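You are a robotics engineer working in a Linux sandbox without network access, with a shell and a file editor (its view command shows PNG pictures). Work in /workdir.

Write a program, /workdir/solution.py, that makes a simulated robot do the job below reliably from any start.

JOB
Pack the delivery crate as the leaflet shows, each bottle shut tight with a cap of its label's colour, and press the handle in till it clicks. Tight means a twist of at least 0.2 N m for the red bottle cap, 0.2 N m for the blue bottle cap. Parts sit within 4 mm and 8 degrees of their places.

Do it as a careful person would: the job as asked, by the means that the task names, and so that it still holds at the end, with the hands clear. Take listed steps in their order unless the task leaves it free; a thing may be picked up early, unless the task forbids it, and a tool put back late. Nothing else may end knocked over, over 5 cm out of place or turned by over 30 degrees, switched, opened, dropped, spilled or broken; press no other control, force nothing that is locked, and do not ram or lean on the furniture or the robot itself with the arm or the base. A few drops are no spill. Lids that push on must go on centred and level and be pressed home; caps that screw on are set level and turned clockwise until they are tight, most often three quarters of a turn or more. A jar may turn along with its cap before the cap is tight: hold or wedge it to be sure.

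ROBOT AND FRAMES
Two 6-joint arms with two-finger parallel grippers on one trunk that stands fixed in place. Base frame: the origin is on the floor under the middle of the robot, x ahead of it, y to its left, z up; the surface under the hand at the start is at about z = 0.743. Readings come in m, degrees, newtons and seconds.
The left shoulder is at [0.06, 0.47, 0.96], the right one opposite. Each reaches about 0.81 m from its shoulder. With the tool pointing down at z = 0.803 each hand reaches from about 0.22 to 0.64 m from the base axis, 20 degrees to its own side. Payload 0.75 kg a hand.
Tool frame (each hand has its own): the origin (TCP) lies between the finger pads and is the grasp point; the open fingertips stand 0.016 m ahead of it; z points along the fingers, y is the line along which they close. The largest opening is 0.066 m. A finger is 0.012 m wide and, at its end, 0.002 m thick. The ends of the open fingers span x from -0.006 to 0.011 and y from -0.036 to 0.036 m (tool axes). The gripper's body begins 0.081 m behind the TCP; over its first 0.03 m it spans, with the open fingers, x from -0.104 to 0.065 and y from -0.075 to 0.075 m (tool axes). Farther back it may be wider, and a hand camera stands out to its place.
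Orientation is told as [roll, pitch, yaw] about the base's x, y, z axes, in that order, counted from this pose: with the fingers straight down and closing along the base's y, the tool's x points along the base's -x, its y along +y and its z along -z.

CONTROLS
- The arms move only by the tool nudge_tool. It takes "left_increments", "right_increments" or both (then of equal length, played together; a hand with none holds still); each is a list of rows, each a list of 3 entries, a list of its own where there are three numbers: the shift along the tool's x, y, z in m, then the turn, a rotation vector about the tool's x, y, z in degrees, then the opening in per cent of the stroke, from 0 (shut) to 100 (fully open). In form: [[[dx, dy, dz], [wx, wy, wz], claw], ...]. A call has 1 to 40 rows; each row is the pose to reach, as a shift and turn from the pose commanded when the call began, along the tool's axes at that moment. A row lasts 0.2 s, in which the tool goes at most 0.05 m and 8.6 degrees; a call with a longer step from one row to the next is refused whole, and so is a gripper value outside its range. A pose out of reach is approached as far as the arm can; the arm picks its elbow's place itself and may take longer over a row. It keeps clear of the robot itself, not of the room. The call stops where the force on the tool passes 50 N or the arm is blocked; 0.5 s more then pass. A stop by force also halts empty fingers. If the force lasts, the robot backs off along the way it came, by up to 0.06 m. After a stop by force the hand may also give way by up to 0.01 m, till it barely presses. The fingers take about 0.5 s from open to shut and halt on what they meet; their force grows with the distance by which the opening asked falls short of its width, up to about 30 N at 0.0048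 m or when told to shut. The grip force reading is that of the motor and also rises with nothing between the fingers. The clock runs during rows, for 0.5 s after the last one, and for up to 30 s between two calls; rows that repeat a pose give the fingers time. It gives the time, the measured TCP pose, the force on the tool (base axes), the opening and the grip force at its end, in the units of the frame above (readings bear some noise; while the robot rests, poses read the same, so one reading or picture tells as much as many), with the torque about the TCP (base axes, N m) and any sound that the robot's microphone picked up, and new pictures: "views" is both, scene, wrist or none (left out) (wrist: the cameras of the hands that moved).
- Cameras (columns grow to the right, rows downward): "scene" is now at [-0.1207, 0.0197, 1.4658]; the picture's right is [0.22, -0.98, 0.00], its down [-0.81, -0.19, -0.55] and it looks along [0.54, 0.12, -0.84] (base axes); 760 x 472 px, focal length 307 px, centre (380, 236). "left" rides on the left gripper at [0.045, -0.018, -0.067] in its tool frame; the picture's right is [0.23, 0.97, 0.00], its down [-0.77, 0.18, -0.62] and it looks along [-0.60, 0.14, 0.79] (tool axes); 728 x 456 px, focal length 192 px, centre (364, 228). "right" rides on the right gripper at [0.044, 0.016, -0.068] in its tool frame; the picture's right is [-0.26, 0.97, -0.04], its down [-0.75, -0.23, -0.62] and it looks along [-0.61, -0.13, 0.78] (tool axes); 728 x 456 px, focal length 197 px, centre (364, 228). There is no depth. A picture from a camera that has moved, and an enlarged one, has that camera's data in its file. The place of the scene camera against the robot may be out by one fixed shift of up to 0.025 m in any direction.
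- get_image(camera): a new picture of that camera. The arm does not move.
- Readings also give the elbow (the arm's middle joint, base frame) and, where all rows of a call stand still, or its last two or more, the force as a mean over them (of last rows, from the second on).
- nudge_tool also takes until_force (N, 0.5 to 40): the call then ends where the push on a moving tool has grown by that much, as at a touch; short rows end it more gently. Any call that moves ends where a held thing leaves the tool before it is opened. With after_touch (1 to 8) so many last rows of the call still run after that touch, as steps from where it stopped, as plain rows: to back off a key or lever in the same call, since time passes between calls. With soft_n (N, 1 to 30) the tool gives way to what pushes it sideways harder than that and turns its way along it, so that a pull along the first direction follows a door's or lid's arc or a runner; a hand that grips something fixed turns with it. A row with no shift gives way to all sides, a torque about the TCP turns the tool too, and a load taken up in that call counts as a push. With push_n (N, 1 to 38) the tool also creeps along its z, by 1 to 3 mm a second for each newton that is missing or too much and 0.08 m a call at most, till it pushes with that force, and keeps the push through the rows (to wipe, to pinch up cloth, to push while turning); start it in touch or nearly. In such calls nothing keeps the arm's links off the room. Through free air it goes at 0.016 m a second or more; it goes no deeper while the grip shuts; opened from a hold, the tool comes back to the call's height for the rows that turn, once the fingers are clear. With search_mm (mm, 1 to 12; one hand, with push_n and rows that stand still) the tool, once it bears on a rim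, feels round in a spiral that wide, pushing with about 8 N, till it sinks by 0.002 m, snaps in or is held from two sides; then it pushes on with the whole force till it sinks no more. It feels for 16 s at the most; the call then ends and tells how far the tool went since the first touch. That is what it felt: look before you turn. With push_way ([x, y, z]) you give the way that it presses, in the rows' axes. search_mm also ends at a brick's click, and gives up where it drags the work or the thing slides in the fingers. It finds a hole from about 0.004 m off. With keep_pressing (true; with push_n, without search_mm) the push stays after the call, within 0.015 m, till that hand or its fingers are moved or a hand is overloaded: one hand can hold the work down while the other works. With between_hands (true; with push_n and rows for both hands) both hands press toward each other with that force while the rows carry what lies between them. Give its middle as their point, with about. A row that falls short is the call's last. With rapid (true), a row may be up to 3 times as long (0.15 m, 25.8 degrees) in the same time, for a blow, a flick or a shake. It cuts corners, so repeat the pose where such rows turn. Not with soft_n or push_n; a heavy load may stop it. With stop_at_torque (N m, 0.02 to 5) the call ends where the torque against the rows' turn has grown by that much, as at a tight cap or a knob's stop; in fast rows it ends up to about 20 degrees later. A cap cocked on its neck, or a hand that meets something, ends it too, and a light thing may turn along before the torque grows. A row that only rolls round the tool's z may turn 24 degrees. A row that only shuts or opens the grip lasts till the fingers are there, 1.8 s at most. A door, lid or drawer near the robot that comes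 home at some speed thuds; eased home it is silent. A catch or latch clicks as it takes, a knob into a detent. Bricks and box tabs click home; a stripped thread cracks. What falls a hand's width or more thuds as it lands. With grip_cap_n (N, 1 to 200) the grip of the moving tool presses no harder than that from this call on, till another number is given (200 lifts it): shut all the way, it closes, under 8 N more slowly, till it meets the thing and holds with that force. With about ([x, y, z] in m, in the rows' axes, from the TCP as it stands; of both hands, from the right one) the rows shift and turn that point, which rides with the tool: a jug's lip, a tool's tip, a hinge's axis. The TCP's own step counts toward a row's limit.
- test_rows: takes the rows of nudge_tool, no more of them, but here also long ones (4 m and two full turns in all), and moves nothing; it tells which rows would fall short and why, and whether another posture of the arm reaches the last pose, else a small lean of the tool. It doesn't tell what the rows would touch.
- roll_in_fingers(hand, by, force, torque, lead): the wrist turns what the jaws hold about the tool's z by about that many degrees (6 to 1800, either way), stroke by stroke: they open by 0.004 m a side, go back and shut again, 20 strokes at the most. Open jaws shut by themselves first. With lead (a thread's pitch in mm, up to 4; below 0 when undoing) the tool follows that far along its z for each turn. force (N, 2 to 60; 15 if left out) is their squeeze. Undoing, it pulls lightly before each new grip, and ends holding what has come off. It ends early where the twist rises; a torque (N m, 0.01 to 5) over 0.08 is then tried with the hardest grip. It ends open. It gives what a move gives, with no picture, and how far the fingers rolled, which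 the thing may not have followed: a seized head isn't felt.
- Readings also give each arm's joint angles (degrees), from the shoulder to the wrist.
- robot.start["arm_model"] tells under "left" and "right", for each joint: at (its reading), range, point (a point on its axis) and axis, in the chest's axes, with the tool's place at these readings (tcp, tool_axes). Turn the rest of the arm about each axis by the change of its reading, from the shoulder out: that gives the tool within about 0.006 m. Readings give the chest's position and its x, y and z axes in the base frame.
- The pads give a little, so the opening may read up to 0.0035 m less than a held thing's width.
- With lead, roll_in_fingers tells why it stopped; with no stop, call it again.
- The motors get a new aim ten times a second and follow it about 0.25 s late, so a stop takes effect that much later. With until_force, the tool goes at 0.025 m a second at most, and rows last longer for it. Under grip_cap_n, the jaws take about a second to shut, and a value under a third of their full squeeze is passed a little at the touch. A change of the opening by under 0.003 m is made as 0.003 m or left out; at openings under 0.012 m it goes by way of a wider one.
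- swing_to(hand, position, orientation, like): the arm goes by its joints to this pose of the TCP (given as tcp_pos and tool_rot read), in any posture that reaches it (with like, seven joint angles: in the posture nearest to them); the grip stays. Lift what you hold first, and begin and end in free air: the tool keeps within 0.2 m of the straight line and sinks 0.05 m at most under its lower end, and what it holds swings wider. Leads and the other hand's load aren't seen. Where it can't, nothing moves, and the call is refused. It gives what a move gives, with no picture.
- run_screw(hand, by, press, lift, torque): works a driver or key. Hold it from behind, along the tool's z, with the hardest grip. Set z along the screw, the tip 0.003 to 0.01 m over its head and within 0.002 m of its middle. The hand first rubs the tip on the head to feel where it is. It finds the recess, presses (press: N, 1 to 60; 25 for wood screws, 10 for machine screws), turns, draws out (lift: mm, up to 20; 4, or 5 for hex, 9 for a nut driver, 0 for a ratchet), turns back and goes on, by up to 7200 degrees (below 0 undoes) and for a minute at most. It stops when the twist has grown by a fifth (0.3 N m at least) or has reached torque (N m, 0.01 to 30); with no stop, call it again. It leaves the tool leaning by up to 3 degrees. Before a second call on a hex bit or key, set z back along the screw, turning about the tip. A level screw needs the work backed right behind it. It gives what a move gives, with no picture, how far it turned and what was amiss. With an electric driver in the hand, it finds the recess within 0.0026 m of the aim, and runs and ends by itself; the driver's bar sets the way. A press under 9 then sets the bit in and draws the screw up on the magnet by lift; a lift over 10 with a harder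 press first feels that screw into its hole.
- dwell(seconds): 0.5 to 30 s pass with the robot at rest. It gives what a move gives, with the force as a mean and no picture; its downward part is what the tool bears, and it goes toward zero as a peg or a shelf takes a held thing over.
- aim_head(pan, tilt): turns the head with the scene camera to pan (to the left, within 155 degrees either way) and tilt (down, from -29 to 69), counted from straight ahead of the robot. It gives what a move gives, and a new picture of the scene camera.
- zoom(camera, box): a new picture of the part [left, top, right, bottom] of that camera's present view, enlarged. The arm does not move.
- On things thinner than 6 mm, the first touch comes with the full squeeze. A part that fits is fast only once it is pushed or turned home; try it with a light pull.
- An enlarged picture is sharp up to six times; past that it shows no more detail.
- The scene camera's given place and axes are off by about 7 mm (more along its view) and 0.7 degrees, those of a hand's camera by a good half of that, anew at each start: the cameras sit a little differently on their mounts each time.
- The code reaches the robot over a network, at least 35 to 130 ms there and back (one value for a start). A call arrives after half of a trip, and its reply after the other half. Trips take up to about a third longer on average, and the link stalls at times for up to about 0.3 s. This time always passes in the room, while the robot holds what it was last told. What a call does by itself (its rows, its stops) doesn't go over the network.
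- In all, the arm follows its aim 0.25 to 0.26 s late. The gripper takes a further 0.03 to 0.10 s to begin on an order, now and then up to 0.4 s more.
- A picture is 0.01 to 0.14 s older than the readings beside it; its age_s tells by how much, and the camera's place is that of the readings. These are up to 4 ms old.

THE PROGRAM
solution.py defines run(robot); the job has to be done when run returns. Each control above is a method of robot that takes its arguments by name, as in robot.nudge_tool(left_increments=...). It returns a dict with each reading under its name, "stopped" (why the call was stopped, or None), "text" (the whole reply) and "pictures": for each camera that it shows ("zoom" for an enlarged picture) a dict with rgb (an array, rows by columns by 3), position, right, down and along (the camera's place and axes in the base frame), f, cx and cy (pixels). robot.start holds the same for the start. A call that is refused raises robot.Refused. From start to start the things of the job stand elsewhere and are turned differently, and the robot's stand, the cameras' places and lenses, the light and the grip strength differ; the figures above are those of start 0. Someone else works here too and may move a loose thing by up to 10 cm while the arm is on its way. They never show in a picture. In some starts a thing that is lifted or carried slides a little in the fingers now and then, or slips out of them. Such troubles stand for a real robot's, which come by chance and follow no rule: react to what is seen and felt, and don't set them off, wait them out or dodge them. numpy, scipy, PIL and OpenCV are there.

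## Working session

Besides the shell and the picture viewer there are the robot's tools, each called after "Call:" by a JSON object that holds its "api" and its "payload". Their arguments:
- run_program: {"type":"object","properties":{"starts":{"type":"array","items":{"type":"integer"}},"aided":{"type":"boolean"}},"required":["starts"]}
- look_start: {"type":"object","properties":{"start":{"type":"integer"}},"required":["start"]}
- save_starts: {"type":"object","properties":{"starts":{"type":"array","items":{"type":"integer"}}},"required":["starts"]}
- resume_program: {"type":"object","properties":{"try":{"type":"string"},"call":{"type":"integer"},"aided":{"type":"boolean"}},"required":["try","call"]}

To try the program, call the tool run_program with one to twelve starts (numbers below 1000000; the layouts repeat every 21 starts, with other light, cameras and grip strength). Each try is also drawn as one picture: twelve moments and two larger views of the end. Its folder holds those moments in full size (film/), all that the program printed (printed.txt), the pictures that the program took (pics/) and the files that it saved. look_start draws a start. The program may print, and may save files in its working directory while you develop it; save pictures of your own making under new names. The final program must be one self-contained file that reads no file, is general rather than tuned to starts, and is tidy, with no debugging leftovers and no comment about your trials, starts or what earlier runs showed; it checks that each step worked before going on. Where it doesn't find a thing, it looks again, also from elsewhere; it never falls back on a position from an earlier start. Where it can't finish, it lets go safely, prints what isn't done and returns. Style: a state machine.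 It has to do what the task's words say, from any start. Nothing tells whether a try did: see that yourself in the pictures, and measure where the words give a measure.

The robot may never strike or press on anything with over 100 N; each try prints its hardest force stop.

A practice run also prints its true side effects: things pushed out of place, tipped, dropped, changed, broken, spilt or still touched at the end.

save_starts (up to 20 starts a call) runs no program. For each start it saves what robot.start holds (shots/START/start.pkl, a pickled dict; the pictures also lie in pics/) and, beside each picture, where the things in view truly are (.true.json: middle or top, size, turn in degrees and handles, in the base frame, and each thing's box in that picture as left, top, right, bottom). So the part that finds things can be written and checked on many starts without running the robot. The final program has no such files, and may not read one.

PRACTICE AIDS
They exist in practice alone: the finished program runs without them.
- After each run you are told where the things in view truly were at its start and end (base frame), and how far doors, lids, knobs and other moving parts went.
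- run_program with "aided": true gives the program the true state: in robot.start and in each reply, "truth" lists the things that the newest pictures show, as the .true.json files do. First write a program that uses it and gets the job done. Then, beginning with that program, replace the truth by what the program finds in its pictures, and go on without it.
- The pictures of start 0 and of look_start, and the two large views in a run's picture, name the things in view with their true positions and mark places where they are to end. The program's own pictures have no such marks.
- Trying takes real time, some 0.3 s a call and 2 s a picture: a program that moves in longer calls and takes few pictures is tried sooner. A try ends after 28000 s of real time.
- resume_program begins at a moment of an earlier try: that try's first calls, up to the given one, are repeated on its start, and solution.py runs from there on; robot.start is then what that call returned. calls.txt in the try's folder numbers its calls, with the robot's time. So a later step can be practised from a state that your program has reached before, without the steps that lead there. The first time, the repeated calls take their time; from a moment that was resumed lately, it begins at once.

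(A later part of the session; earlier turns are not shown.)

Call:
{"api": "run_program", "payload": {"starts": [13,14,15,16,17,18,19,20], "aided": true}}

```text
start 13: the program ran to its end; ended at 347 s after 238 calls; force stops 0; side effects: none; picture: runs/031_start13/film.png
truly, at the start (base frame, m): long divider middle [0.374, 0.257, 0.763], turned 66.0 degrees; short divider middle [0.34, 0.272, 0.763], turned 66.0 degrees; ice pack middle [0.471, -0.261, 0.779], turned -177.0 degrees; short divider middle [0.306, 0.288, 0.763], turned 66.0 degrees; ice pack middle [0.451, 0.275, 0.779], turned -159.0 degrees; black coffee bottle middle [0.543, -0.028, 0.798], turned -1.0 degrees; black coffee bottle middle [0.505, 0.142, 0.798], turned 169.0 degrees; milk coffee bottle middle [0.319, 0.448, 0.798], turned -81.0 degrees; milk coffee bottle middle [0.6, -0.118, 0.798], turned 107.0 degrees; red bottle cap middle [0.257, 0.124, 0.742], turned 147.0 degrees; red bottle cap middle [0.292, 0.075, 0.742], turned -81.0 degrees; blue bottle cap middle [0.205, 0.234, 0.742], turned -52.0 degrees; blue bottle cap middle [0.212, -0.028, 0.742], turned -57.0 degrees; carrying handle middle [0.399, -0.131, 0.743], turned -86.0 degrees; slotted stand middle [0.34, 0.272, 0.743], turned -114.0 degrees; delivery crate middle [0.393, 0.085, 0.765], turned -83.0 degrees
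truly, at the end (base frame, m): long divider middle [0.375, 0.256, 0.763], turned 61.0 degrees; short divider middle [0.344, 0.275, 0.763], turned 62.0 degrees; ice pack middle [0.471, -0.261, 0.779], turned -177.0 degrees; short divider middle [0.401, 0.211, 0.765], turned -18.0 degrees; ice pack middle [0.414, 0.065, 0.755], turned -56.0 degrees; black coffee bottle middle [0.56, 0.087, 0.759], turned -31.0 degrees; black coffee bottle middle [0.505, 0.142, 0.798], turned 169.0 degrees; milk coffee bottle middle [0.307, 0.41, 0.759], turned 157.0 degrees; milk coffee bottle middle [0.6, -0.118, 0.798], turned 107.0 degrees; red bottle cap middle [0.244, 0.121, 0.742], turned 148.0 degrees; red bottle cap middle [0.323, 0.204, 0.742], turned -113.0 degrees; blue bottle cap middle [0.282, 0.127, 0.742], turned -65.0 degrees; blue bottle cap middle [0.212, -0.028, 0.742], turned -57.0 degrees; carrying handle middle [0.389, -0.011, 0.775], turned -87.0 degrees; red drip filter middle [0.407, -0.355, 0.763], turned -76.0 degrees; blue drip filter middle [0.264, -0.379, 0.763], turned -116.0 degrees

start 14: the program ran to its end; ended at 326 s after 236 calls; force stops 0; side effects: crate blue0 cap was dropped, not set down; picture: runs/031_start14/film.png
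truly, at the start (base frame, m): long divider middle [0.319, 0.245, 0.77], turned 83.0 degrees; short divider middle [0.28, 0.234, 0.77], turned 84.0 degrees; ice pack middle [0.593, 0.1, 0.786], turned -151.0 degrees; short divider middle [0.243, 0.253, 0.77], turned 83.0 degrees; ice pack middle [0.608, 0.302, 0.786], turned 53.0 degrees; black coffee bottle middle [0.293, -0.002, 0.806], turned -28.0 degrees; black coffee bottle middle [0.55, -0.236, 0.806], turned -89.0 degrees; milk coffee bottle middle [0.536, -0.088, 0.806], turned -119.0 degrees; milk coffee bottle middle [0.389, 0.292, 0.806], turned -22.0 degrees; red bottle cap middle [0.299, 0.119, 0.748], turned 54.0 degrees; red bottle cap middle [0.224, 0.057, 0.748], turned -29.0 degrees; blue bottle cap middle [0.446, -0.084, 0.748], turned -51.0 degrees; blue bottle cap middle [0.558, 0.029, 0.748], turned 144.0 degrees; carrying handle middle [0.374, -0.216, 0.75], turned -92.0 degrees; slotted stand middle [0.281, 0.249, 0.75], turned -97.0 degrees; delivery crate middle [0.426, 0.086, 0.772], turned -86.0 degrees
truly, at the end (base frame, m): long divider middle [0.345, 0.205, 0.764], turned 84.0 degrees; short divider middle [0.279, 0.234, 0.77], turned 84.0 degrees; ice pack middle [0.544, 0.178, 0.766], turned -176.0 degrees; short divider middle [0.243, 0.253, 0.77], turned 83.0 degrees; ice pack middle [0.608, 0.302, 0.786], turned 53.0 degrees; black coffee bottle middle [0.293, -0.002, 0.806], turned -28.0 degrees; black coffee bottle middle [0.535, -0.247, 0.766], turned 125.0 degrees; milk coffee bottle middle [0.535, -0.08, 0.806], turned -120.0 degrees; milk coffee bottle middle [0.453, 0.212, 0.766], turned 145.0 degrees; red bottle cap middle [0.422, 0.082, 0.758], turned 55.0 degrees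; red bottle cap middle [0.224, 0.057, 0.748], turned -29.0 degrees; blue bottle cap middle [0.452, -0.044, 0.748], turned -53.0 degrees; blue bottle cap middle [0.558, 0.029, 0.748], turned 144.0 degrees; carrying handle middle [0.391, -0.165, 0.75], turned -91.0 degrees; red drip filter middle [0.401, -0.415, 0.77], turned -101.0 degrees; blue drip filter middle [0.267, -0.392, 0.77], turned -127.0 degrees

start 15: the program ran to its end; ended at 324 s after 231 calls; force stops 0; side effects: none; picture: runs/031_start15/film.png
truly, at the start (base frame, m): long divider middle [0.41, 0.238, 0.761], turned 88.0 degrees; short divider middle [0.371, 0.239, 0.761], turned 88.0 degrees; ice pack middle [0.539, -0.348, 0.778], turned -9.0 degrees; short divider middle [0.35, 0.234, 0.761], turned 87.0 degrees; ice pack middle [0.627, 0.14, 0.778], turned -99.0 degrees; black coffee bottle middle [0.667, -0.078, 0.799], turned 154.0 degrees; black coffee bottle middle [0.541, 0.283, 0.799], turned -87.0 degrees; milk coffee bottle middle [0.544, -0.231, 0.799], turned 58.0 degrees; milk coffee bottle middle [0.386, -0.125, 0.799], turned -148.0 degrees; red bottle cap middle [0.565, 0.165, 0.739], turned -8.0 degrees; red bottle cap middle [0.336, 0.112, 0.739], turned 114.0 degrees; blue bottle cap middle [0.379, 0.034, 0.739], turned -123.0 degrees; blue bottle cap middle [0.327, -0.026, 0.739], turned 20.0 degrees; carrying handle middle [0.363, -0.281, 0.74], turned -96.0 degrees; delivery crate middle [0.516, 0.005, 0.763], turned -127.0 degrees; slotted stand middle [0.371, 0.239, 0.74], turned -92.0 degrees
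truly, at the end (base frame, m): long divider middle [0.411, 0.238, 0.761], turned 88.0 degrees; short divider middle [0.371, 0.239, 0.761], turned 88.0 degrees; ice pack middle [0.539, -0.348, 0.778], turned -9.0 degrees; short divider middle [0.426, 0.108, 0.733], turned 79.0 degrees; ice pack middle [0.702, 0.169, 0.743], turned 104.0 degrees; black coffee bottle middle [0.703, -0.054, 0.765], turned 91.0 degrees; black coffee bottle middle [0.541, 0.283, 0.799], turned -87.0 degrees; milk coffee bottle middle [0.544, -0.231, 0.799], turned 58.0 degrees; milk coffee bottle middle [0.393, -0.102, 0.799], turned -141.0 degrees; red bottle cap middle [0.53, 0.125, 0.739], turned -9.0 degrees; red bottle cap middle [0.336, 0.112, 0.739], turned 114.0 degrees; blue bottle cap middle [0.362, 0.086, 0.739], turned 93.0 degrees; blue bottle cap middle [0.327, -0.026, 0.739], turned 20.0 degrees; carrying handle middle [0.393, -0.234, 0.74], turned -97.0 degrees; blue drip filter middle [0.31, -0.445, 0.762], turned -96.0 degrees; red drip filter middle [0.459, -0.468, 0.762], turned -104.0 degrees

start 16: the program ran to its end; ended at 331 s after 240 calls; force stops 0; side effects: crate blue0 cap was dropped, not set down; picture: runs/031_start16/film.png
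truly, at the start (base frame, m): long divider middle [0.366, 0.328, 0.759], turned 82.0 degrees; short divider middle [0.312, 0.342, 0.765], turned 75.0 degrees; ice pack middle [0.53, 0.37, 0.781], turned -148.0 degrees; short divider middle [0.276, 0.352, 0.765], turned 75.0 degrees; ice pack middle [0.637, -0.189, 0.781], turned 33.0 degrees; black coffee bottle middle [0.431, 0.326, 0.8], turned -56.0 degrees; black coffee bottle middle [0.29, 0.076, 0.8], turned -90.0 degrees; milk coffee bottle middle [0.513, 0.489, 0.8], turned 2.0 degrees; milk coffee bottle middle [0.562, 0.187, 0.8], turned -110.0 degrees; red bottle cap middle [0.299, 0.212, 0.744], turned -68.0 degrees; red bottle cap middle [0.25, 0.159, 0.744], turned -160.0 degrees; blue bottle cap middle [0.283, 0.486, 0.744], turned 68.0 degrees; blue bottle cap middle [0.513, -0.242, 0.744], turned -13.0 degrees; carrying handle middle [0.401, -0.139, 0.745], turned -90.0 degrees; slotted stand middle [0.312, 0.342, 0.745], turned -105.0 degrees; delivery crate middle [0.44, 0.157, 0.767], turned -80.0 degrees
truly, at the end (base frame, m): long divider middle [0.347, 0.28, 0.781], turned 109.0 degrees; short divider middle [0.289, 0.34, 0.765], turned 79.0 degrees; ice pack middle [0.53, 0.37, 0.781], turned -148.0 degrees; short divider middle [0.253, 0.348, 0.765], turned 79.0 degrees; ice pack middle [0.619, -0.187, 0.761], turned 7.0 degrees; black coffee bottle middle [0.397, 0.411, 0.761], turned 46.0 degrees; black coffee bottle middle [0.29, 0.076, 0.8], turned -90.0 degrees; milk coffee bottle middle [0.509, 0.471, 0.8], turned 2.0 degrees; milk coffee bottle middle [0.562, 0.187, 0.8], turned -110.0 degrees; red bottle cap middle [0.319, 0.205, 0.744], turned -68.0 degrees; red bottle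 cap middle [0.25, 0.159, 0.744], turned -160.0 degrees; blue bottle cap middle [0.308, 0.441, 0.744], turned 69.0 degrees; blue bottle cap middle [0.513, -0.242, 0.744], turned -13.0 degrees; carrying handle middle [0.42, 0.034, 0.777], turned -72.0 degrees; blue drip filter middle [0.345, -0.31, 0.767], turned -98.0 degrees; gold filter lid middle [0.391, -0.411, 0.75], turned -59.0 degrees

start 17: the program ran to its end; ended at 308 s after 217 calls; force stops 0; side effects: crate blue0 was dropped, not set down; picture: runs/031_start17/film.png
truly, at the start (base frame, m): long divider middle [0.396, 0.295, 0.762], turned 52.0 degrees; short divider middle [0.354, 0.327, 0.767], turned 53.0 degrees; ice pack middle [0.282, 0.178, 0.783], turned -52.0 degrees; short divider middle [0.299, 0.345, 0.762], turned 55.0 degrees; ice pack middle [0.55, -0.155, 0.783], turned -149.0 degrees; black coffee bottle middle [0.434, 0.172, 0.803], turned 95.0 degrees; black coffee bottle middle [0.647, -0.195, 0.803], turned -127.0 degrees; milk coffee bottle middle [0.609, -0.057, 0.803], turned 32.0 degrees; milk coffee bottle middle [0.61, 0.18, 0.803], turned -164.0 degrees; red bottle cap middle [0.262, -0.135, 0.746], turned -25.0 degrees; red bottle cap middle [0.312, 0.028, 0.746], turned -175.0 degrees; blue bottle cap middle [0.649, 0.115, 0.746], turned 167.0 degrees; blue bottle cap middle [0.29, -0.048, 0.746], turned -107.0 degrees; carrying handle middle [0.415, -0.233, 0.748], turned -67.0 degrees; delivery crate middle [0.424, 0.013, 0.769], turned -110.0 degrees; slotted stand middle [0.354, 0.327, 0.748], turned -127.0 degrees
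truly, at the end (base frame, m): long divider middle [0.396, 0.295, 0.762], turned 52.0 degrees; short divider middle [0.355, 0.326, 0.767], turned 53.0 degrees; ice pack middle [0.282, 0.178, 0.783], turned -52.0 degrees; short divider middle [0.32, 0.299, 0.766], turned 54.0 degrees; ice pack middle [0.508, -0.098, 0.783], turned -149.0 degrees; black coffee bottle middle [0.434, 0.172, 0.803], turned 95.0 degrees; black coffee bottle middle [0.628, -0.165, 0.803], turned -129.0 degrees; milk coffee bottle middle [0.583, -0.049, 0.803], turned 34.0 degrees; milk coffee bottle middle [0.61, 0.18, 0.803], turned -164.0 degrees; red bottle cap middle [0.27, -0.126, 0.746], turned -29.0 degrees; red bottle cap middle [0.312, 0.028, 0.746], turned -175.0 degrees; blue bottle cap middle [0.649, 0.115, 0.746], turned 167.0 degrees; blue bottle cap middle [0.29, -0.048, 0.746], turned -107.0 degrees; carrying handle middle [0.416, -0.091, 0.779], turned -65.0 degrees; blue drip filter middle [0.279, -0.424, 0.769], turned -117.0 degrees; red drip filter middle [0.437, -0.423, 0.769], turned -61.0 degrees

start 18: the program ran to its end; ended at 305 s after 217 calls; force stops 0; side effects: crate red0 was dropped, not set down; picture: runs/031_start18/film.png
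truly, at the start (base frame, m): long divider middle [0.336, 0.318, 0.762], turned 97.0 degrees; short divider middle [0.298, 0.313, 0.762], turned 97.0 degrees; ice pack middle [0.718, -0.101, 0.778], turned -10.0 degrees; short divider middle [0.26, 0.309, 0.762], turned 97.0 degrees; ice pack middle [0.661, -0.053, 0.778], turned -99.0 degrees; black coffee bottle middle [0.628, 0.279, 0.798], turned -72.0 degrees; black coffee bottle middle [0.612, 0.067, 0.798], turned 47.0 degrees; milk coffee bottle middle [0.433, 0.398, 0.798], turned 85.0 degrees; milk coffee bottle middle [0.497, 0.325, 0.798], turned -107.0 degrees; red bottle cap middle [0.37, 0.071, 0.741], turned -13.0 degrees; red bottle cap middle [0.312, 0.423, 0.741], turned -99.0 degrees; blue bottle cap middle [0.368, 0.155, 0.741], turned -59.0 degrees; blue bottle cap middle [0.399, -0.024, 0.741], turned 168.0 degrees; carrying handle middle [0.444, -0.146, 0.742], turned -70.0 degrees; slotted stand middle [0.298, 0.313, 0.742], turned -83.0 degrees; delivery crate middle [0.498, 0.164, 0.764], turned -85.0 degrees
truly, at the end (base frame, m): long divider middle [0.377, 0.275, 0.756], turned 97.0 degrees; short divider middle [0.298, 0.313, 0.762], turned 97.0 degrees; ice pack middle [0.718, -0.101, 0.778], turned -10.0 degrees; short divider middle [0.26, 0.309, 0.762], turned 97.0 degrees; ice pack middle [0.661, -0.053, 0.778], turned -99.0 degrees; black coffee bottle middle [0.508, 0.189, 0.787], turned -35.0 degrees; black coffee bottle middle [0.612, 0.067, 0.798], turned 47.0 degrees; milk coffee bottle middle [0.433, 0.398, 0.798], turned 85.0 degrees; milk coffee bottle middle [0.544, 0.368, 0.758], turned -6.0 degrees; red bottle cap middle [0.464, 0.117, 0.75], turned -34.0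 degrees; red bottle cap middle [0.312, 0.423, 0.741], turned -99.0 degrees; blue bottle cap middle [0.399, -0.024, 0.741], turned 168.0 degrees; carrying handle middle [0.46, -0.012, 0.785], turned -65.0 degrees; blue drip filter middle [0.407, -0.324, 0.764], turned -84.0 degrees; slotted stand middle [0.298, 0.313, 0.742], turned -83.0 degrees; gold filter lid middle [0.442, -0.424, 0.747], turned -117.0 degrees

start 19: the program ran to its end; ended at 334 s after 236 calls; force stops 0; side effects: crate blue1 was dropped, not set down; picture: runs/031_start19/film.png
truly, at the start (base frame, m): long divider middle [0.505, 0.209, 0.773], turned -132.0 degrees; short divider middle [0.473, 0.238, 0.773], turned 48.0 degrees; ice pack middle [0.621, 0.016, 0.792], turned 31.0 degrees; short divider middle [0.442, 0.267, 0.773], turned 48.0 degrees; ice pack middle [0.601, -0.13, 0.792], turned 178.0 degrees; black coffee bottle middle [0.622, 0.194, 0.814], turned -117.0 degrees; black coffee bottle middle [0.514, -0.301, 0.814], turned 50.0 degrees; milk coffee bottle middle [0.656, -0.326, 0.814], turned -49.0 degrees; milk coffee bottle middle [0.693, 0.088, 0.814], turned -83.0 degrees; red bottle cap middle [0.304, -0.052, 0.749], turned 68.0 degrees; red bottle cap middle [0.282, 0.053, 0.749], turned 155.0 degrees; blue bottle cap middle [0.371, 0.142, 0.749], turned -7.0 degrees; blue bottle cap middle [0.235, -0.189, 0.749], turned -3.0 degrees; carrying handle middle [0.36, -0.279, 0.751], turned -104.0 degrees; gold drip filter middle [0.446, -0.479, 0.77], turned -128.0 degrees; red drip filter middle [0.32, -0.44, 0.77], turned -103.0 degrees
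truly, at the end (base frame, m): long divider middle [0.504, 0.21, 0.773], turned -132.0 degrees; short divider middle [0.493, 0.136, 0.743], turned 35.0 degrees; ice pack middle [0.554, 0.098, 0.754], turned 44.0 degrees; short divider middle [0.44, 0.268, 0.773], turned 48.0 degrees; ice pack middle [0.601, -0.13, 0.792], turned 178.0 degrees; black coffee bottle middle [0.701, 0.142, 0.769], turned -112.0 degrees; black coffee bottle middle [0.514, -0.301, 0.814], turned 50.0 degrees; milk coffee bottle middle [0.656, -0.326, 0.814], turned -49.0 degrees; milk coffee bottle middle [0.643, 0.025, 0.769], turned -115.0 degrees; red bottle cap middle [0.304, -0.052, 0.749], turned 68.0 degrees; red bottle cap middle [0.324, 0.11, 0.749], turned 144.0 degrees; blue bottle cap middle [0.407, 0.095, 0.749], turned -1.0 degrees; blue bottle cap middle [0.235, -0.189, 0.749], turned -3.0 degrees; carrying handle middle [0.407, -0.15, 0.787], turned -101.0 degrees; red drip filter middle [0.32, -0.44, 0.77], turned -103.0 degrees; blue drip filter middle [0.218, -0.416, 0.77], turned -103.0 degrees

start 20: the program ran to its end; ended at 333 s after 241 calls; force stops 0; side effects: none; picture: runs/031_start20/film.png
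truly, at the start (base frame, m): long divider middle [0.475, 0.278, 0.762], turned 86.0 degrees; short divider middle [0.438, 0.281, 0.762], turned 86.0 degrees; ice pack middle [0.632, -0.346, 0.778], turned -88.0 degrees; short divider middle [0.4, 0.284, 0.762], turned 86.0 degrees; ice pack middle [0.712, 0.17, 0.778], turned 34.0 degrees; black coffee bottle middle [0.594, 0.364, 0.798], turned -125.0 degrees; black coffee bottle middle [0.677, -0.262, 0.798], turned -1.0 degrees; milk coffee bottle middle [0.357, -0.048, 0.798], turned 81.0 degrees; milk coffee bottle middle [0.597, -0.11, 0.798], turned -151.0 degrees; red bottle cap middle [0.314, 0.047, 0.741], turned 90.0 degrees; red bottle cap middle [0.608, 0.252, 0.741], turned -152.0 degrees; blue bottle cap middle [0.547, -0.204, 0.741], turned 83.0 degrees; blue bottle cap middle [0.356, 0.114, 0.741], turned -172.0 degrees; carrying handle middle [0.345, -0.208, 0.742], turned -95.0 degrees; slotted stand middle [0.438, 0.281, 0.742], turned -94.0 degrees; delivery crate middle [0.5, 0.073, 0.764], turned -92.0 degrees
truly, at the end (base frame, m): long divider middle [0.49, 0.088, 0.793], turned 84.0 degrees; short divider middle [0.436, 0.281, 0.762], turned 86.0 degrees; ice pack middle [0.632, -0.346, 0.778], turned -88.0 degrees; short divider middle [0.398, 0.284, 0.762], turned 86.0 degrees; ice pack middle [0.707, 0.175, 0.745], turned -171.0 degrees; black coffee bottle middle [0.594, 0.364, 0.798], turned -125.0 degrees; black coffee bottle middle [0.588, -0.268, 0.758], turned -167.0 degrees; milk coffee bottle middle [0.404, 0.049, 0.758], turned 176.0 degrees; milk coffee bottle middle [0.541, -0.173, 0.76], turned 176.0 degrees; red bottle cap middle [0.398, 0.182, 0.749], turned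 16.0 degrees; red bottle cap middle [0.608, 0.252, 0.741], turned -152.0 degrees; blue bottle cap middle [0.544, -0.239, 0.741], turned 78.0 degrees; blue bottle cap middle [0.494, 0.129, 0.75], turned -171.0 degrees; carrying handle middle [0.405, -0.113, 0.742], turned -95.0 degrees; red drip filter middle [0.378, -0.384, 0.76], turned -100.0 degrees; blue drip filter middle [0.275, -0.366, 0.76], turned -100.0 degrees
```

```bash
cd /workdir && ls && wc -l src/*.py
```

```text
__pycache__
build.sh
exp
pics
runs
shots
solution.py
src
start0
tmp
tools
   234 src/arms.py
   159 src/geom.py
   396 src/job.py
   146 src/models.py
   296 src/planner.py
   499 src/vision.py
   304 src/workplace.py
  2034 total
```

```bash
cd /workdir && cat src/geom.py src/models.py
```

```text
import collections
import functools
import itertools
import math
from dataclasses import dataclass, field

import cv2
import numpy as np
from scipy import ndimage
from scipy.spatial import ConvexHull
from scipy.spatial.transform import Rotation

# ---------------------------------------------------------------- geometry

MM = 1e-3
DEG = math.pi / 180
X, Y, Z = np.eye(3)


def unit(v):
    v = np.asarray(v, float)
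    return v / np.maximum(np.linalg.norm(v, axis=-1, keepdims=True), 1e-12)


def norm(v):
    return float(np.linalg.norm(v))


def wrap(angle, period=2 * math.pi):
    return (angle + period / 2) % period - period / 2


def rot(vector):
    return cv2.Rodrigues(np.asarray(vector, float))[0]


def rotvec(matrix):
    return Rotation.from_matrix(matrix).as_rotvec()


def pose(position=(0, 0, 0), rotation=None):
    T = np.eye(4)
    T[:3, 3] = position
    if rotation is not None:
        T[:3, :3] = rotation
    return T


def upright(x, y, z, yaw):
    return pose((x, y, z), rot(Z * yaw))


def yaw_of(T):
    return math.atan2(T[1, 0], T[0, 0])


def lean_of(T):
    return math.acos(min(1.0, max(-1.0, T[2, 2])))


def inverse(T):
    return pose(-T[:3, :3].T @ T[:3, 3], T[:3, :3].T)


def apply(T, points):
    return np.asarray(points, float) @ T[:3, :3].T + T[:3, 3]


def shifted(T, shift):
    return pose(T[:3, 3] + shift, T[:3, :3])


def nudged(T, step):
    """T shifted by step[:3] and turned about its own origin by step[3:], in the outer axes."""
    return pose(T[:3, 3] + step[:3], rot(step[3:]) @ T[:3, :3])


def step_to(A, B):
    """The step for which nudged(A, step) is B."""
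    return np.r_[B[:3, 3] - A[:3, 3], rotvec(B[:3, :3] @ A[:3, :3].T)]


# ---------------------------------------------------------------- kinematics

TOOL_DOWN = np.diag([-1.0, 1.0, -1.0])
UPPER_ARM, FOREARM, HAND = 0.30594, 0.300, 0.1997
ELBOW_OFFSET = 11.31 * DEG
JOINT_LOW = np.array([-110, -60, 25, -130, 12, -168]) * DEG
JOINT_HIGH = np.array([110, 68, 170, 130, 122, 168]) * DEG


def tool_pose(position, angles):
    return pose(position, Rotation.from_euler("xyz", angles, degrees=True).as_matrix() @ TOOL_DOWN)


def tool_angles(T):
    return Rotation.from_matrix(T[:3, :3] @ TOOL_DOWN).as_euler("xyz", degrees=True)


def tool_axes(heading, tilt=0.0):
    """Fingers closing level, pointing down but for a tilt toward the heading."""
    return rot(Z * heading) @ rot(-Y * tilt) @ TOOL_DOWN


def forward(shoulder, q):
    """Tool pose, joint axes and points on them, for joint angles counted as on the right arm."""
    R = rot(Z * q[0])
    side = R[:, 1]
    elbow = shoulder + R @ rot(Y * (q[1] + ELBOW_OFFSET))[:, 2] * UPPER_ARM
    R = R @ rot(Y * (q[1] + q[2]))
    along = R[:, 2]
    wrist = elbow + along * FOREARM
    R = R @ rot(Z * q[3]) @ rot(Y * q[4])
    axes = np.array([Z, side, side, along, R[:, 1], R[:, 2]])
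    points = np.array([shoulder, shoulder, elbow, wrist, wrist, wrist])
    return pose(wrist + R[:, 2] * HAND, R @ rot(Z * q[5])), axes, points


def jacobian(shoulder, q):
    T, axes, points = forward(shoulder, q)
    return np.vstack([np.cross(axes, T[:3, 3] - points).T, axes.T])


def joints_for(shoulder, T):
    """Elbow-up joint angles for one or many tool poses; the arm is stretched where they are out of reach."""
    x, y, z = np.moveaxis(T[..., :3, 3] - T[..., :3, 2] * HAND - shoulder, -1, 0)
    bend = np.arccos(np.clip((x * x + y * y + z * z - UPPER_ARM ** 2 - FOREARM ** 2) / (2 * UPPER_ARM * FOREARM), -1, 1))
    heading = np.arctan2(y, x)
    slope = np.arctan2(np.hypot(x, y), z) + np.arctan2(UPPER_ARM * np.sin(bend), FOREARM + UPPER_ARM * np.cos(bend))

    def turned(u, v, angle):
        cos, sin = np.cos(angle)[..., None], np.sin(angle)[..., None]
        return cos * u + sin * v, cos * v - sin * u

    ahead, side = turned(T[..., 0, :3], T[..., 1, :3], heading)
    along, across = turned(T[..., 2, :3], ahead, slope)
    return np.stack([heading, slope - bend - ELBOW_OFFSET, bend + ELBOW_OFFSET, np.arctan2(side[..., 2], across[..., 2]),
                     np.arccos(np.clip(along[..., 2], -1, 1)), np.arctan2(along[..., 1], -along[..., 0])], axis=-1)


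class Linkage:
    """An arm's true geometry: errors of the joints' zeros, of the shoulder's place and of the tool's."""

    SPREAD = np.r_[np.array([0.8, 0.4, 0.4, 2.2, 2, 2.2]) * DEG, np.array([7, 2.5, 1.5, 0.3, 0.3, 0.3]) * MM, [0.15 * DEG] * 3]

    def __init__(self, shoulder):
        self.shoulder, self.errors = np.asarray(shoulder, float), np.zeros(len(self.SPREAD))

    @property
    def base(self):
        return self.shoulder + self.errors[6:9]

    def tool(self, q, errors=None):
        e = self.errors if errors is None else errors
        return forward(self.shoulder + e[6:9], q + e[:6])[0] @ pose(e[9:12], rot(e[12:]))

    def joints(self, T):
        e = self.errors
        return joints_for(self.base, T @ inverse(pose(e[9:12], rot(e[12:])))) - e[:6]


# ---------------------------------------------------------------- shapes

GREEN, WOOD, RED, BLUE, CYAN, BROWN, GREY, YELLOW, BLACK, DARK, OPAQUE, CLEAR = range(12)


class Solid:
    """A convex piece of one colour, given by its corners in mm.

    OPAQUE pieces only hide what is behind them, CLEAR ones only take up room."""

    def __init__(self, corners, colour, traced=True):
        self.corners = np.asarray(corners, float) * MM
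        self.colour = colour
        self.traced = traced and colour < OPAQUE
        self.middle = (self.corners.min(0) + self.corners.max(0)) / 2
        self.radius = np.linalg.norm(self.corners - self.middle, axis=1).max()
        hull = ConvexHull(self.corners)
        planes, face = np.unique(np.round(hull.equations, 6) + 0.0, axis=0, return_inverse=True)
        self.normals, self.offsets = planes[:, :3], -planes[:, 3]
        self.edges = []
        for i, (triangle, others) in enumerate(zip(hull.simplices, hull.neighbors)):
            for k, j in enumerate(others):
                sides = self.normals[face[i]], self.normals[face[j]]
                if j > i and sides[0] @ sides[1] < 0.99999:
                    self.edges.append((*self.corners[np.delete(triangle, k)], *sides))

    def edge_points(self, spacing):
        """Rows of point, direction of its edge and the normals of the two faces there."""
        rows = []
        for a, b, n1, n2 in self.edges:
            count = max(1, round(norm(b - a) / spacing))
            rows += [(a + (b - a) * (k + 0.5) / count, unit(b - a), n1, n2) for k in range(count)]
        return np.array(rows)


class Shape:
    """A rigid set of solids with its origin in the middle of its foot."""

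    def __init__(self, name, solids, symmetry=1, colour=WOOD, mass=0.02):
        self.name, self.solids, self.symmetry, self.colour, self.mass = name, solids, symmetry, colour, mass
        self.corners = np.vstack([s.corners for s in solids])
        self.low, self.high = self.corners.min(0), self.corners.max(0)
        self.middle, self.radius = (self.low + self.high) / 2, norm(self.high - self.low) / 2
        self.normals, self.offsets = np.vstack([s.normals for s in solids]), np.hstack([s.offsets for s in solids])
        self.core = np.array([s.middle for s in solids])
        self.first_faces = np.cumsum([0] + [len(s.offsets) for s in solids[:-1]])
        traced = [(s.edge_points(2 * MM), s.colour) for s in solids if s.traced]
        self.trace = np.vstack([np.zeros((0, 4, 3))] + [rows for rows, _ in traced])
        self.trace_colour = np.array([colour for rows, colour in traced for _ in rows], int)
        skin = np.vstack([self.corners] + [s.edge_points(5 * MM)[:, 0] for s in solids])
        self.skin = skin[np.unique(np.round(skin / (4 * MM)), axis=0, return_index=True)[1]]


def span(extent):
    return (-extent / 2, extent / 2) if np.isscalar(extent) else extent


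def box(x, y, z):
    return list(itertools.product(span(x), span(y), span(z)))


def plate(x, y, z):
    return list(itertools.product(span(x), span(y), [z]))


def ring(diameter, z, sides=40):
    return [(diameter / 2 * math.cos(a), diameter / 2 * math.sin(a), z)
            for a in np.arange(sides) * 2 * math.pi / sides]


def rounded_square(side, radius, z):
    core = side / 2 - radius
    return [(i * (core + radius * math.cos(a)), j * (core + radius * math.sin(a)), z)
            for i in (-1, 1) for j in (-1, 1) for a in np.linspace(0, math.pi / 2, 6)]


FLOOR, RIM = 10, 64.2


def crate_shape():
    wall = (FLOOR, RIM)
    solids = [Solid(box(173.8, 139.8, (0, FLOOR)), WOOD)]
    for s, colour in ((-1, RED), (1, BLUE)):
        solids += [Solid(box(159.6, (62.3 * s, 69.9 * s), wall), WOOD),
                   Solid(box(27.2, (58.5 * s, 62.3 * s), wall), WOOD),
                   Solid(box((79.8 * s, 86.9 * s), 139.8, wall), colour),
                   Solid(box((97 * s, 101 * s), 29, (24, 57)), OPAQUE)]
        for t in (-1, 1):
            solids += [Solid(box((75.8 * s, 79.8 * s), (3.4 * t, 62.3 * t), wall), colour),
                       Solid(box((20.3 * t, 75.8 * t), (58.5 * s, 62.3 * s), wall), WOOD),
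                       Solid(box((86.9 * s, 97 * s), (10.6 * t, 14.5 * t), (24, 57)), OPAQUE)]
    return Shape("crate", solids)


def bottle_shape(name, label, drink):
    def body(side, *heights):
        return [corner for z in heights for corner in rounded_square(side, 8.3, z)]

    return Shape(name, [Solid(body(51, 3.5, 55), drink), Solid(body(53.7, 55, 92.1), label),
                        Solid(body(53.8, 92.1) + ring(47, 107, 16) + ring(36, 115, 16), drink, traced=False),
                        Solid(body(53.7, 0, 55), CLEAR),
                        Solid(ring(30, 115, 16) + ring(30, 137.7, 16), CLEAR)], symmetry=4, colour=label, mass=0.265)


def cap_shape(name, colour):
    return Shape(name, [Solid(ring(35.4, 0) + ring(35.4, 16.1), colour)], symmetry=0, colour=colour)


def handle_shape():
    bar = [(x, y, 161.3 + z) for x in (-87.6, 87.6) for y, z, _ in ring(19.7, 0, 24)]
    legs = [Solid(box((87.6 * s, 96.1 * s), 19.6, (0.6, 174)), WOOD) for s in (-1, 1)]
    return Shape("handle", legs + [Solid(bar, BROWN)], symmetry=2)


def finger_shape(s):
    """The finger on the side s of the tool's y, with the jaws shut."""
    tip = plate((-1.8, 8.0), (0.1 * s, 1.7 * s), 16)
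    waist = plate((-17.7, 16.9), (4.5 * s, 21.6 * s), -28.6)
    root = plate((-27.6, 34.4), (5 * s, 30 * s), -52)
    return Shape("finger", [Solid(tip + waist, BLACK), Solid(waist + root, OPAQUE),
                            Solid(root + plate((-30, 29), (6 * s, 30 * s), -84), OPAQUE)])


CRATE = crate_shape()
LONG_DIVIDER = Shape("long divider", [Solid(box(157.6, 6, (0, 23.7)), WOOD), Solid(box(27.1, 6, (23.7, 48)), WOOD)]
                     + [Solid(box((20.4 * s, 78.8 * s), 6, (23.7, 48)), WOOD) for s in (-1, 1)], symmetry=2)
SHORT_DIVIDER = Shape("short divider", [Solid(box(123.6, 6, (24.1, 48)), WOOD)]
                      + [Solid(box((3.4 * s, 61.8 * s), 6, (0, 24.1)), WOOD) for s in (-1, 1)], symmetry=2)
DIVIDERS = LONG_DIVIDER, SHORT_DIVIDER
STAND = Shape("stand", [Solid(box(80, 103.6, (0, 5.5)), WOOD)]
              + [Solid(box(80, (y + 3.8 * s, y + 11.6 * s), (5.5, 18.8)), WOOD) for y in (-40, 0, 40) for s in (-1, 1)],
              symmetry=2)
ICE_PACK = Shape("ice pack", [Solid(box(53.6, 25.6, (0, 85.7)) + plate(47.8, 20, 89.3), CYAN),
                              Solid(ring(12, 89.3, 12) + ring(12, 96, 12), OPAQUE)], symmetry=2, colour=CYAN)
BOTTLE = {RED: bottle_shape("red bottle", RED, DARK), BLUE: bottle_shape("blue bottle", BLUE, WOOD)}
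CAP = {RED: cap_shape("red cap", RED), BLUE: cap_shape("blue cap", BLUE)}
HANDLE = handle_shape()
FINGERS = {s: finger_shape(s) for s in (-1, 1)}
PALM = Shape("palm", [Solid(box((-32, 36), 156, (-118, -80)), OPAQUE),
                      Solid(box((-108, -30), 50, (-152, -94)), OPAQUE),
                      Solid(box((-34, 24), 60, (-225, -118)), OPAQUE)])
LENS_HOUSING = Shape("camera", [Solid(box(22, 22, (-24, -1)), OPAQUE)])
LIMB = Shape("limb", [Solid(box(64, 80, (-20, 320)), OPAQUE)])
PLATFORM = Shape("platform", [Solid(box((-300, 170), 1160, (800, 840)), OPAQUE)])
```

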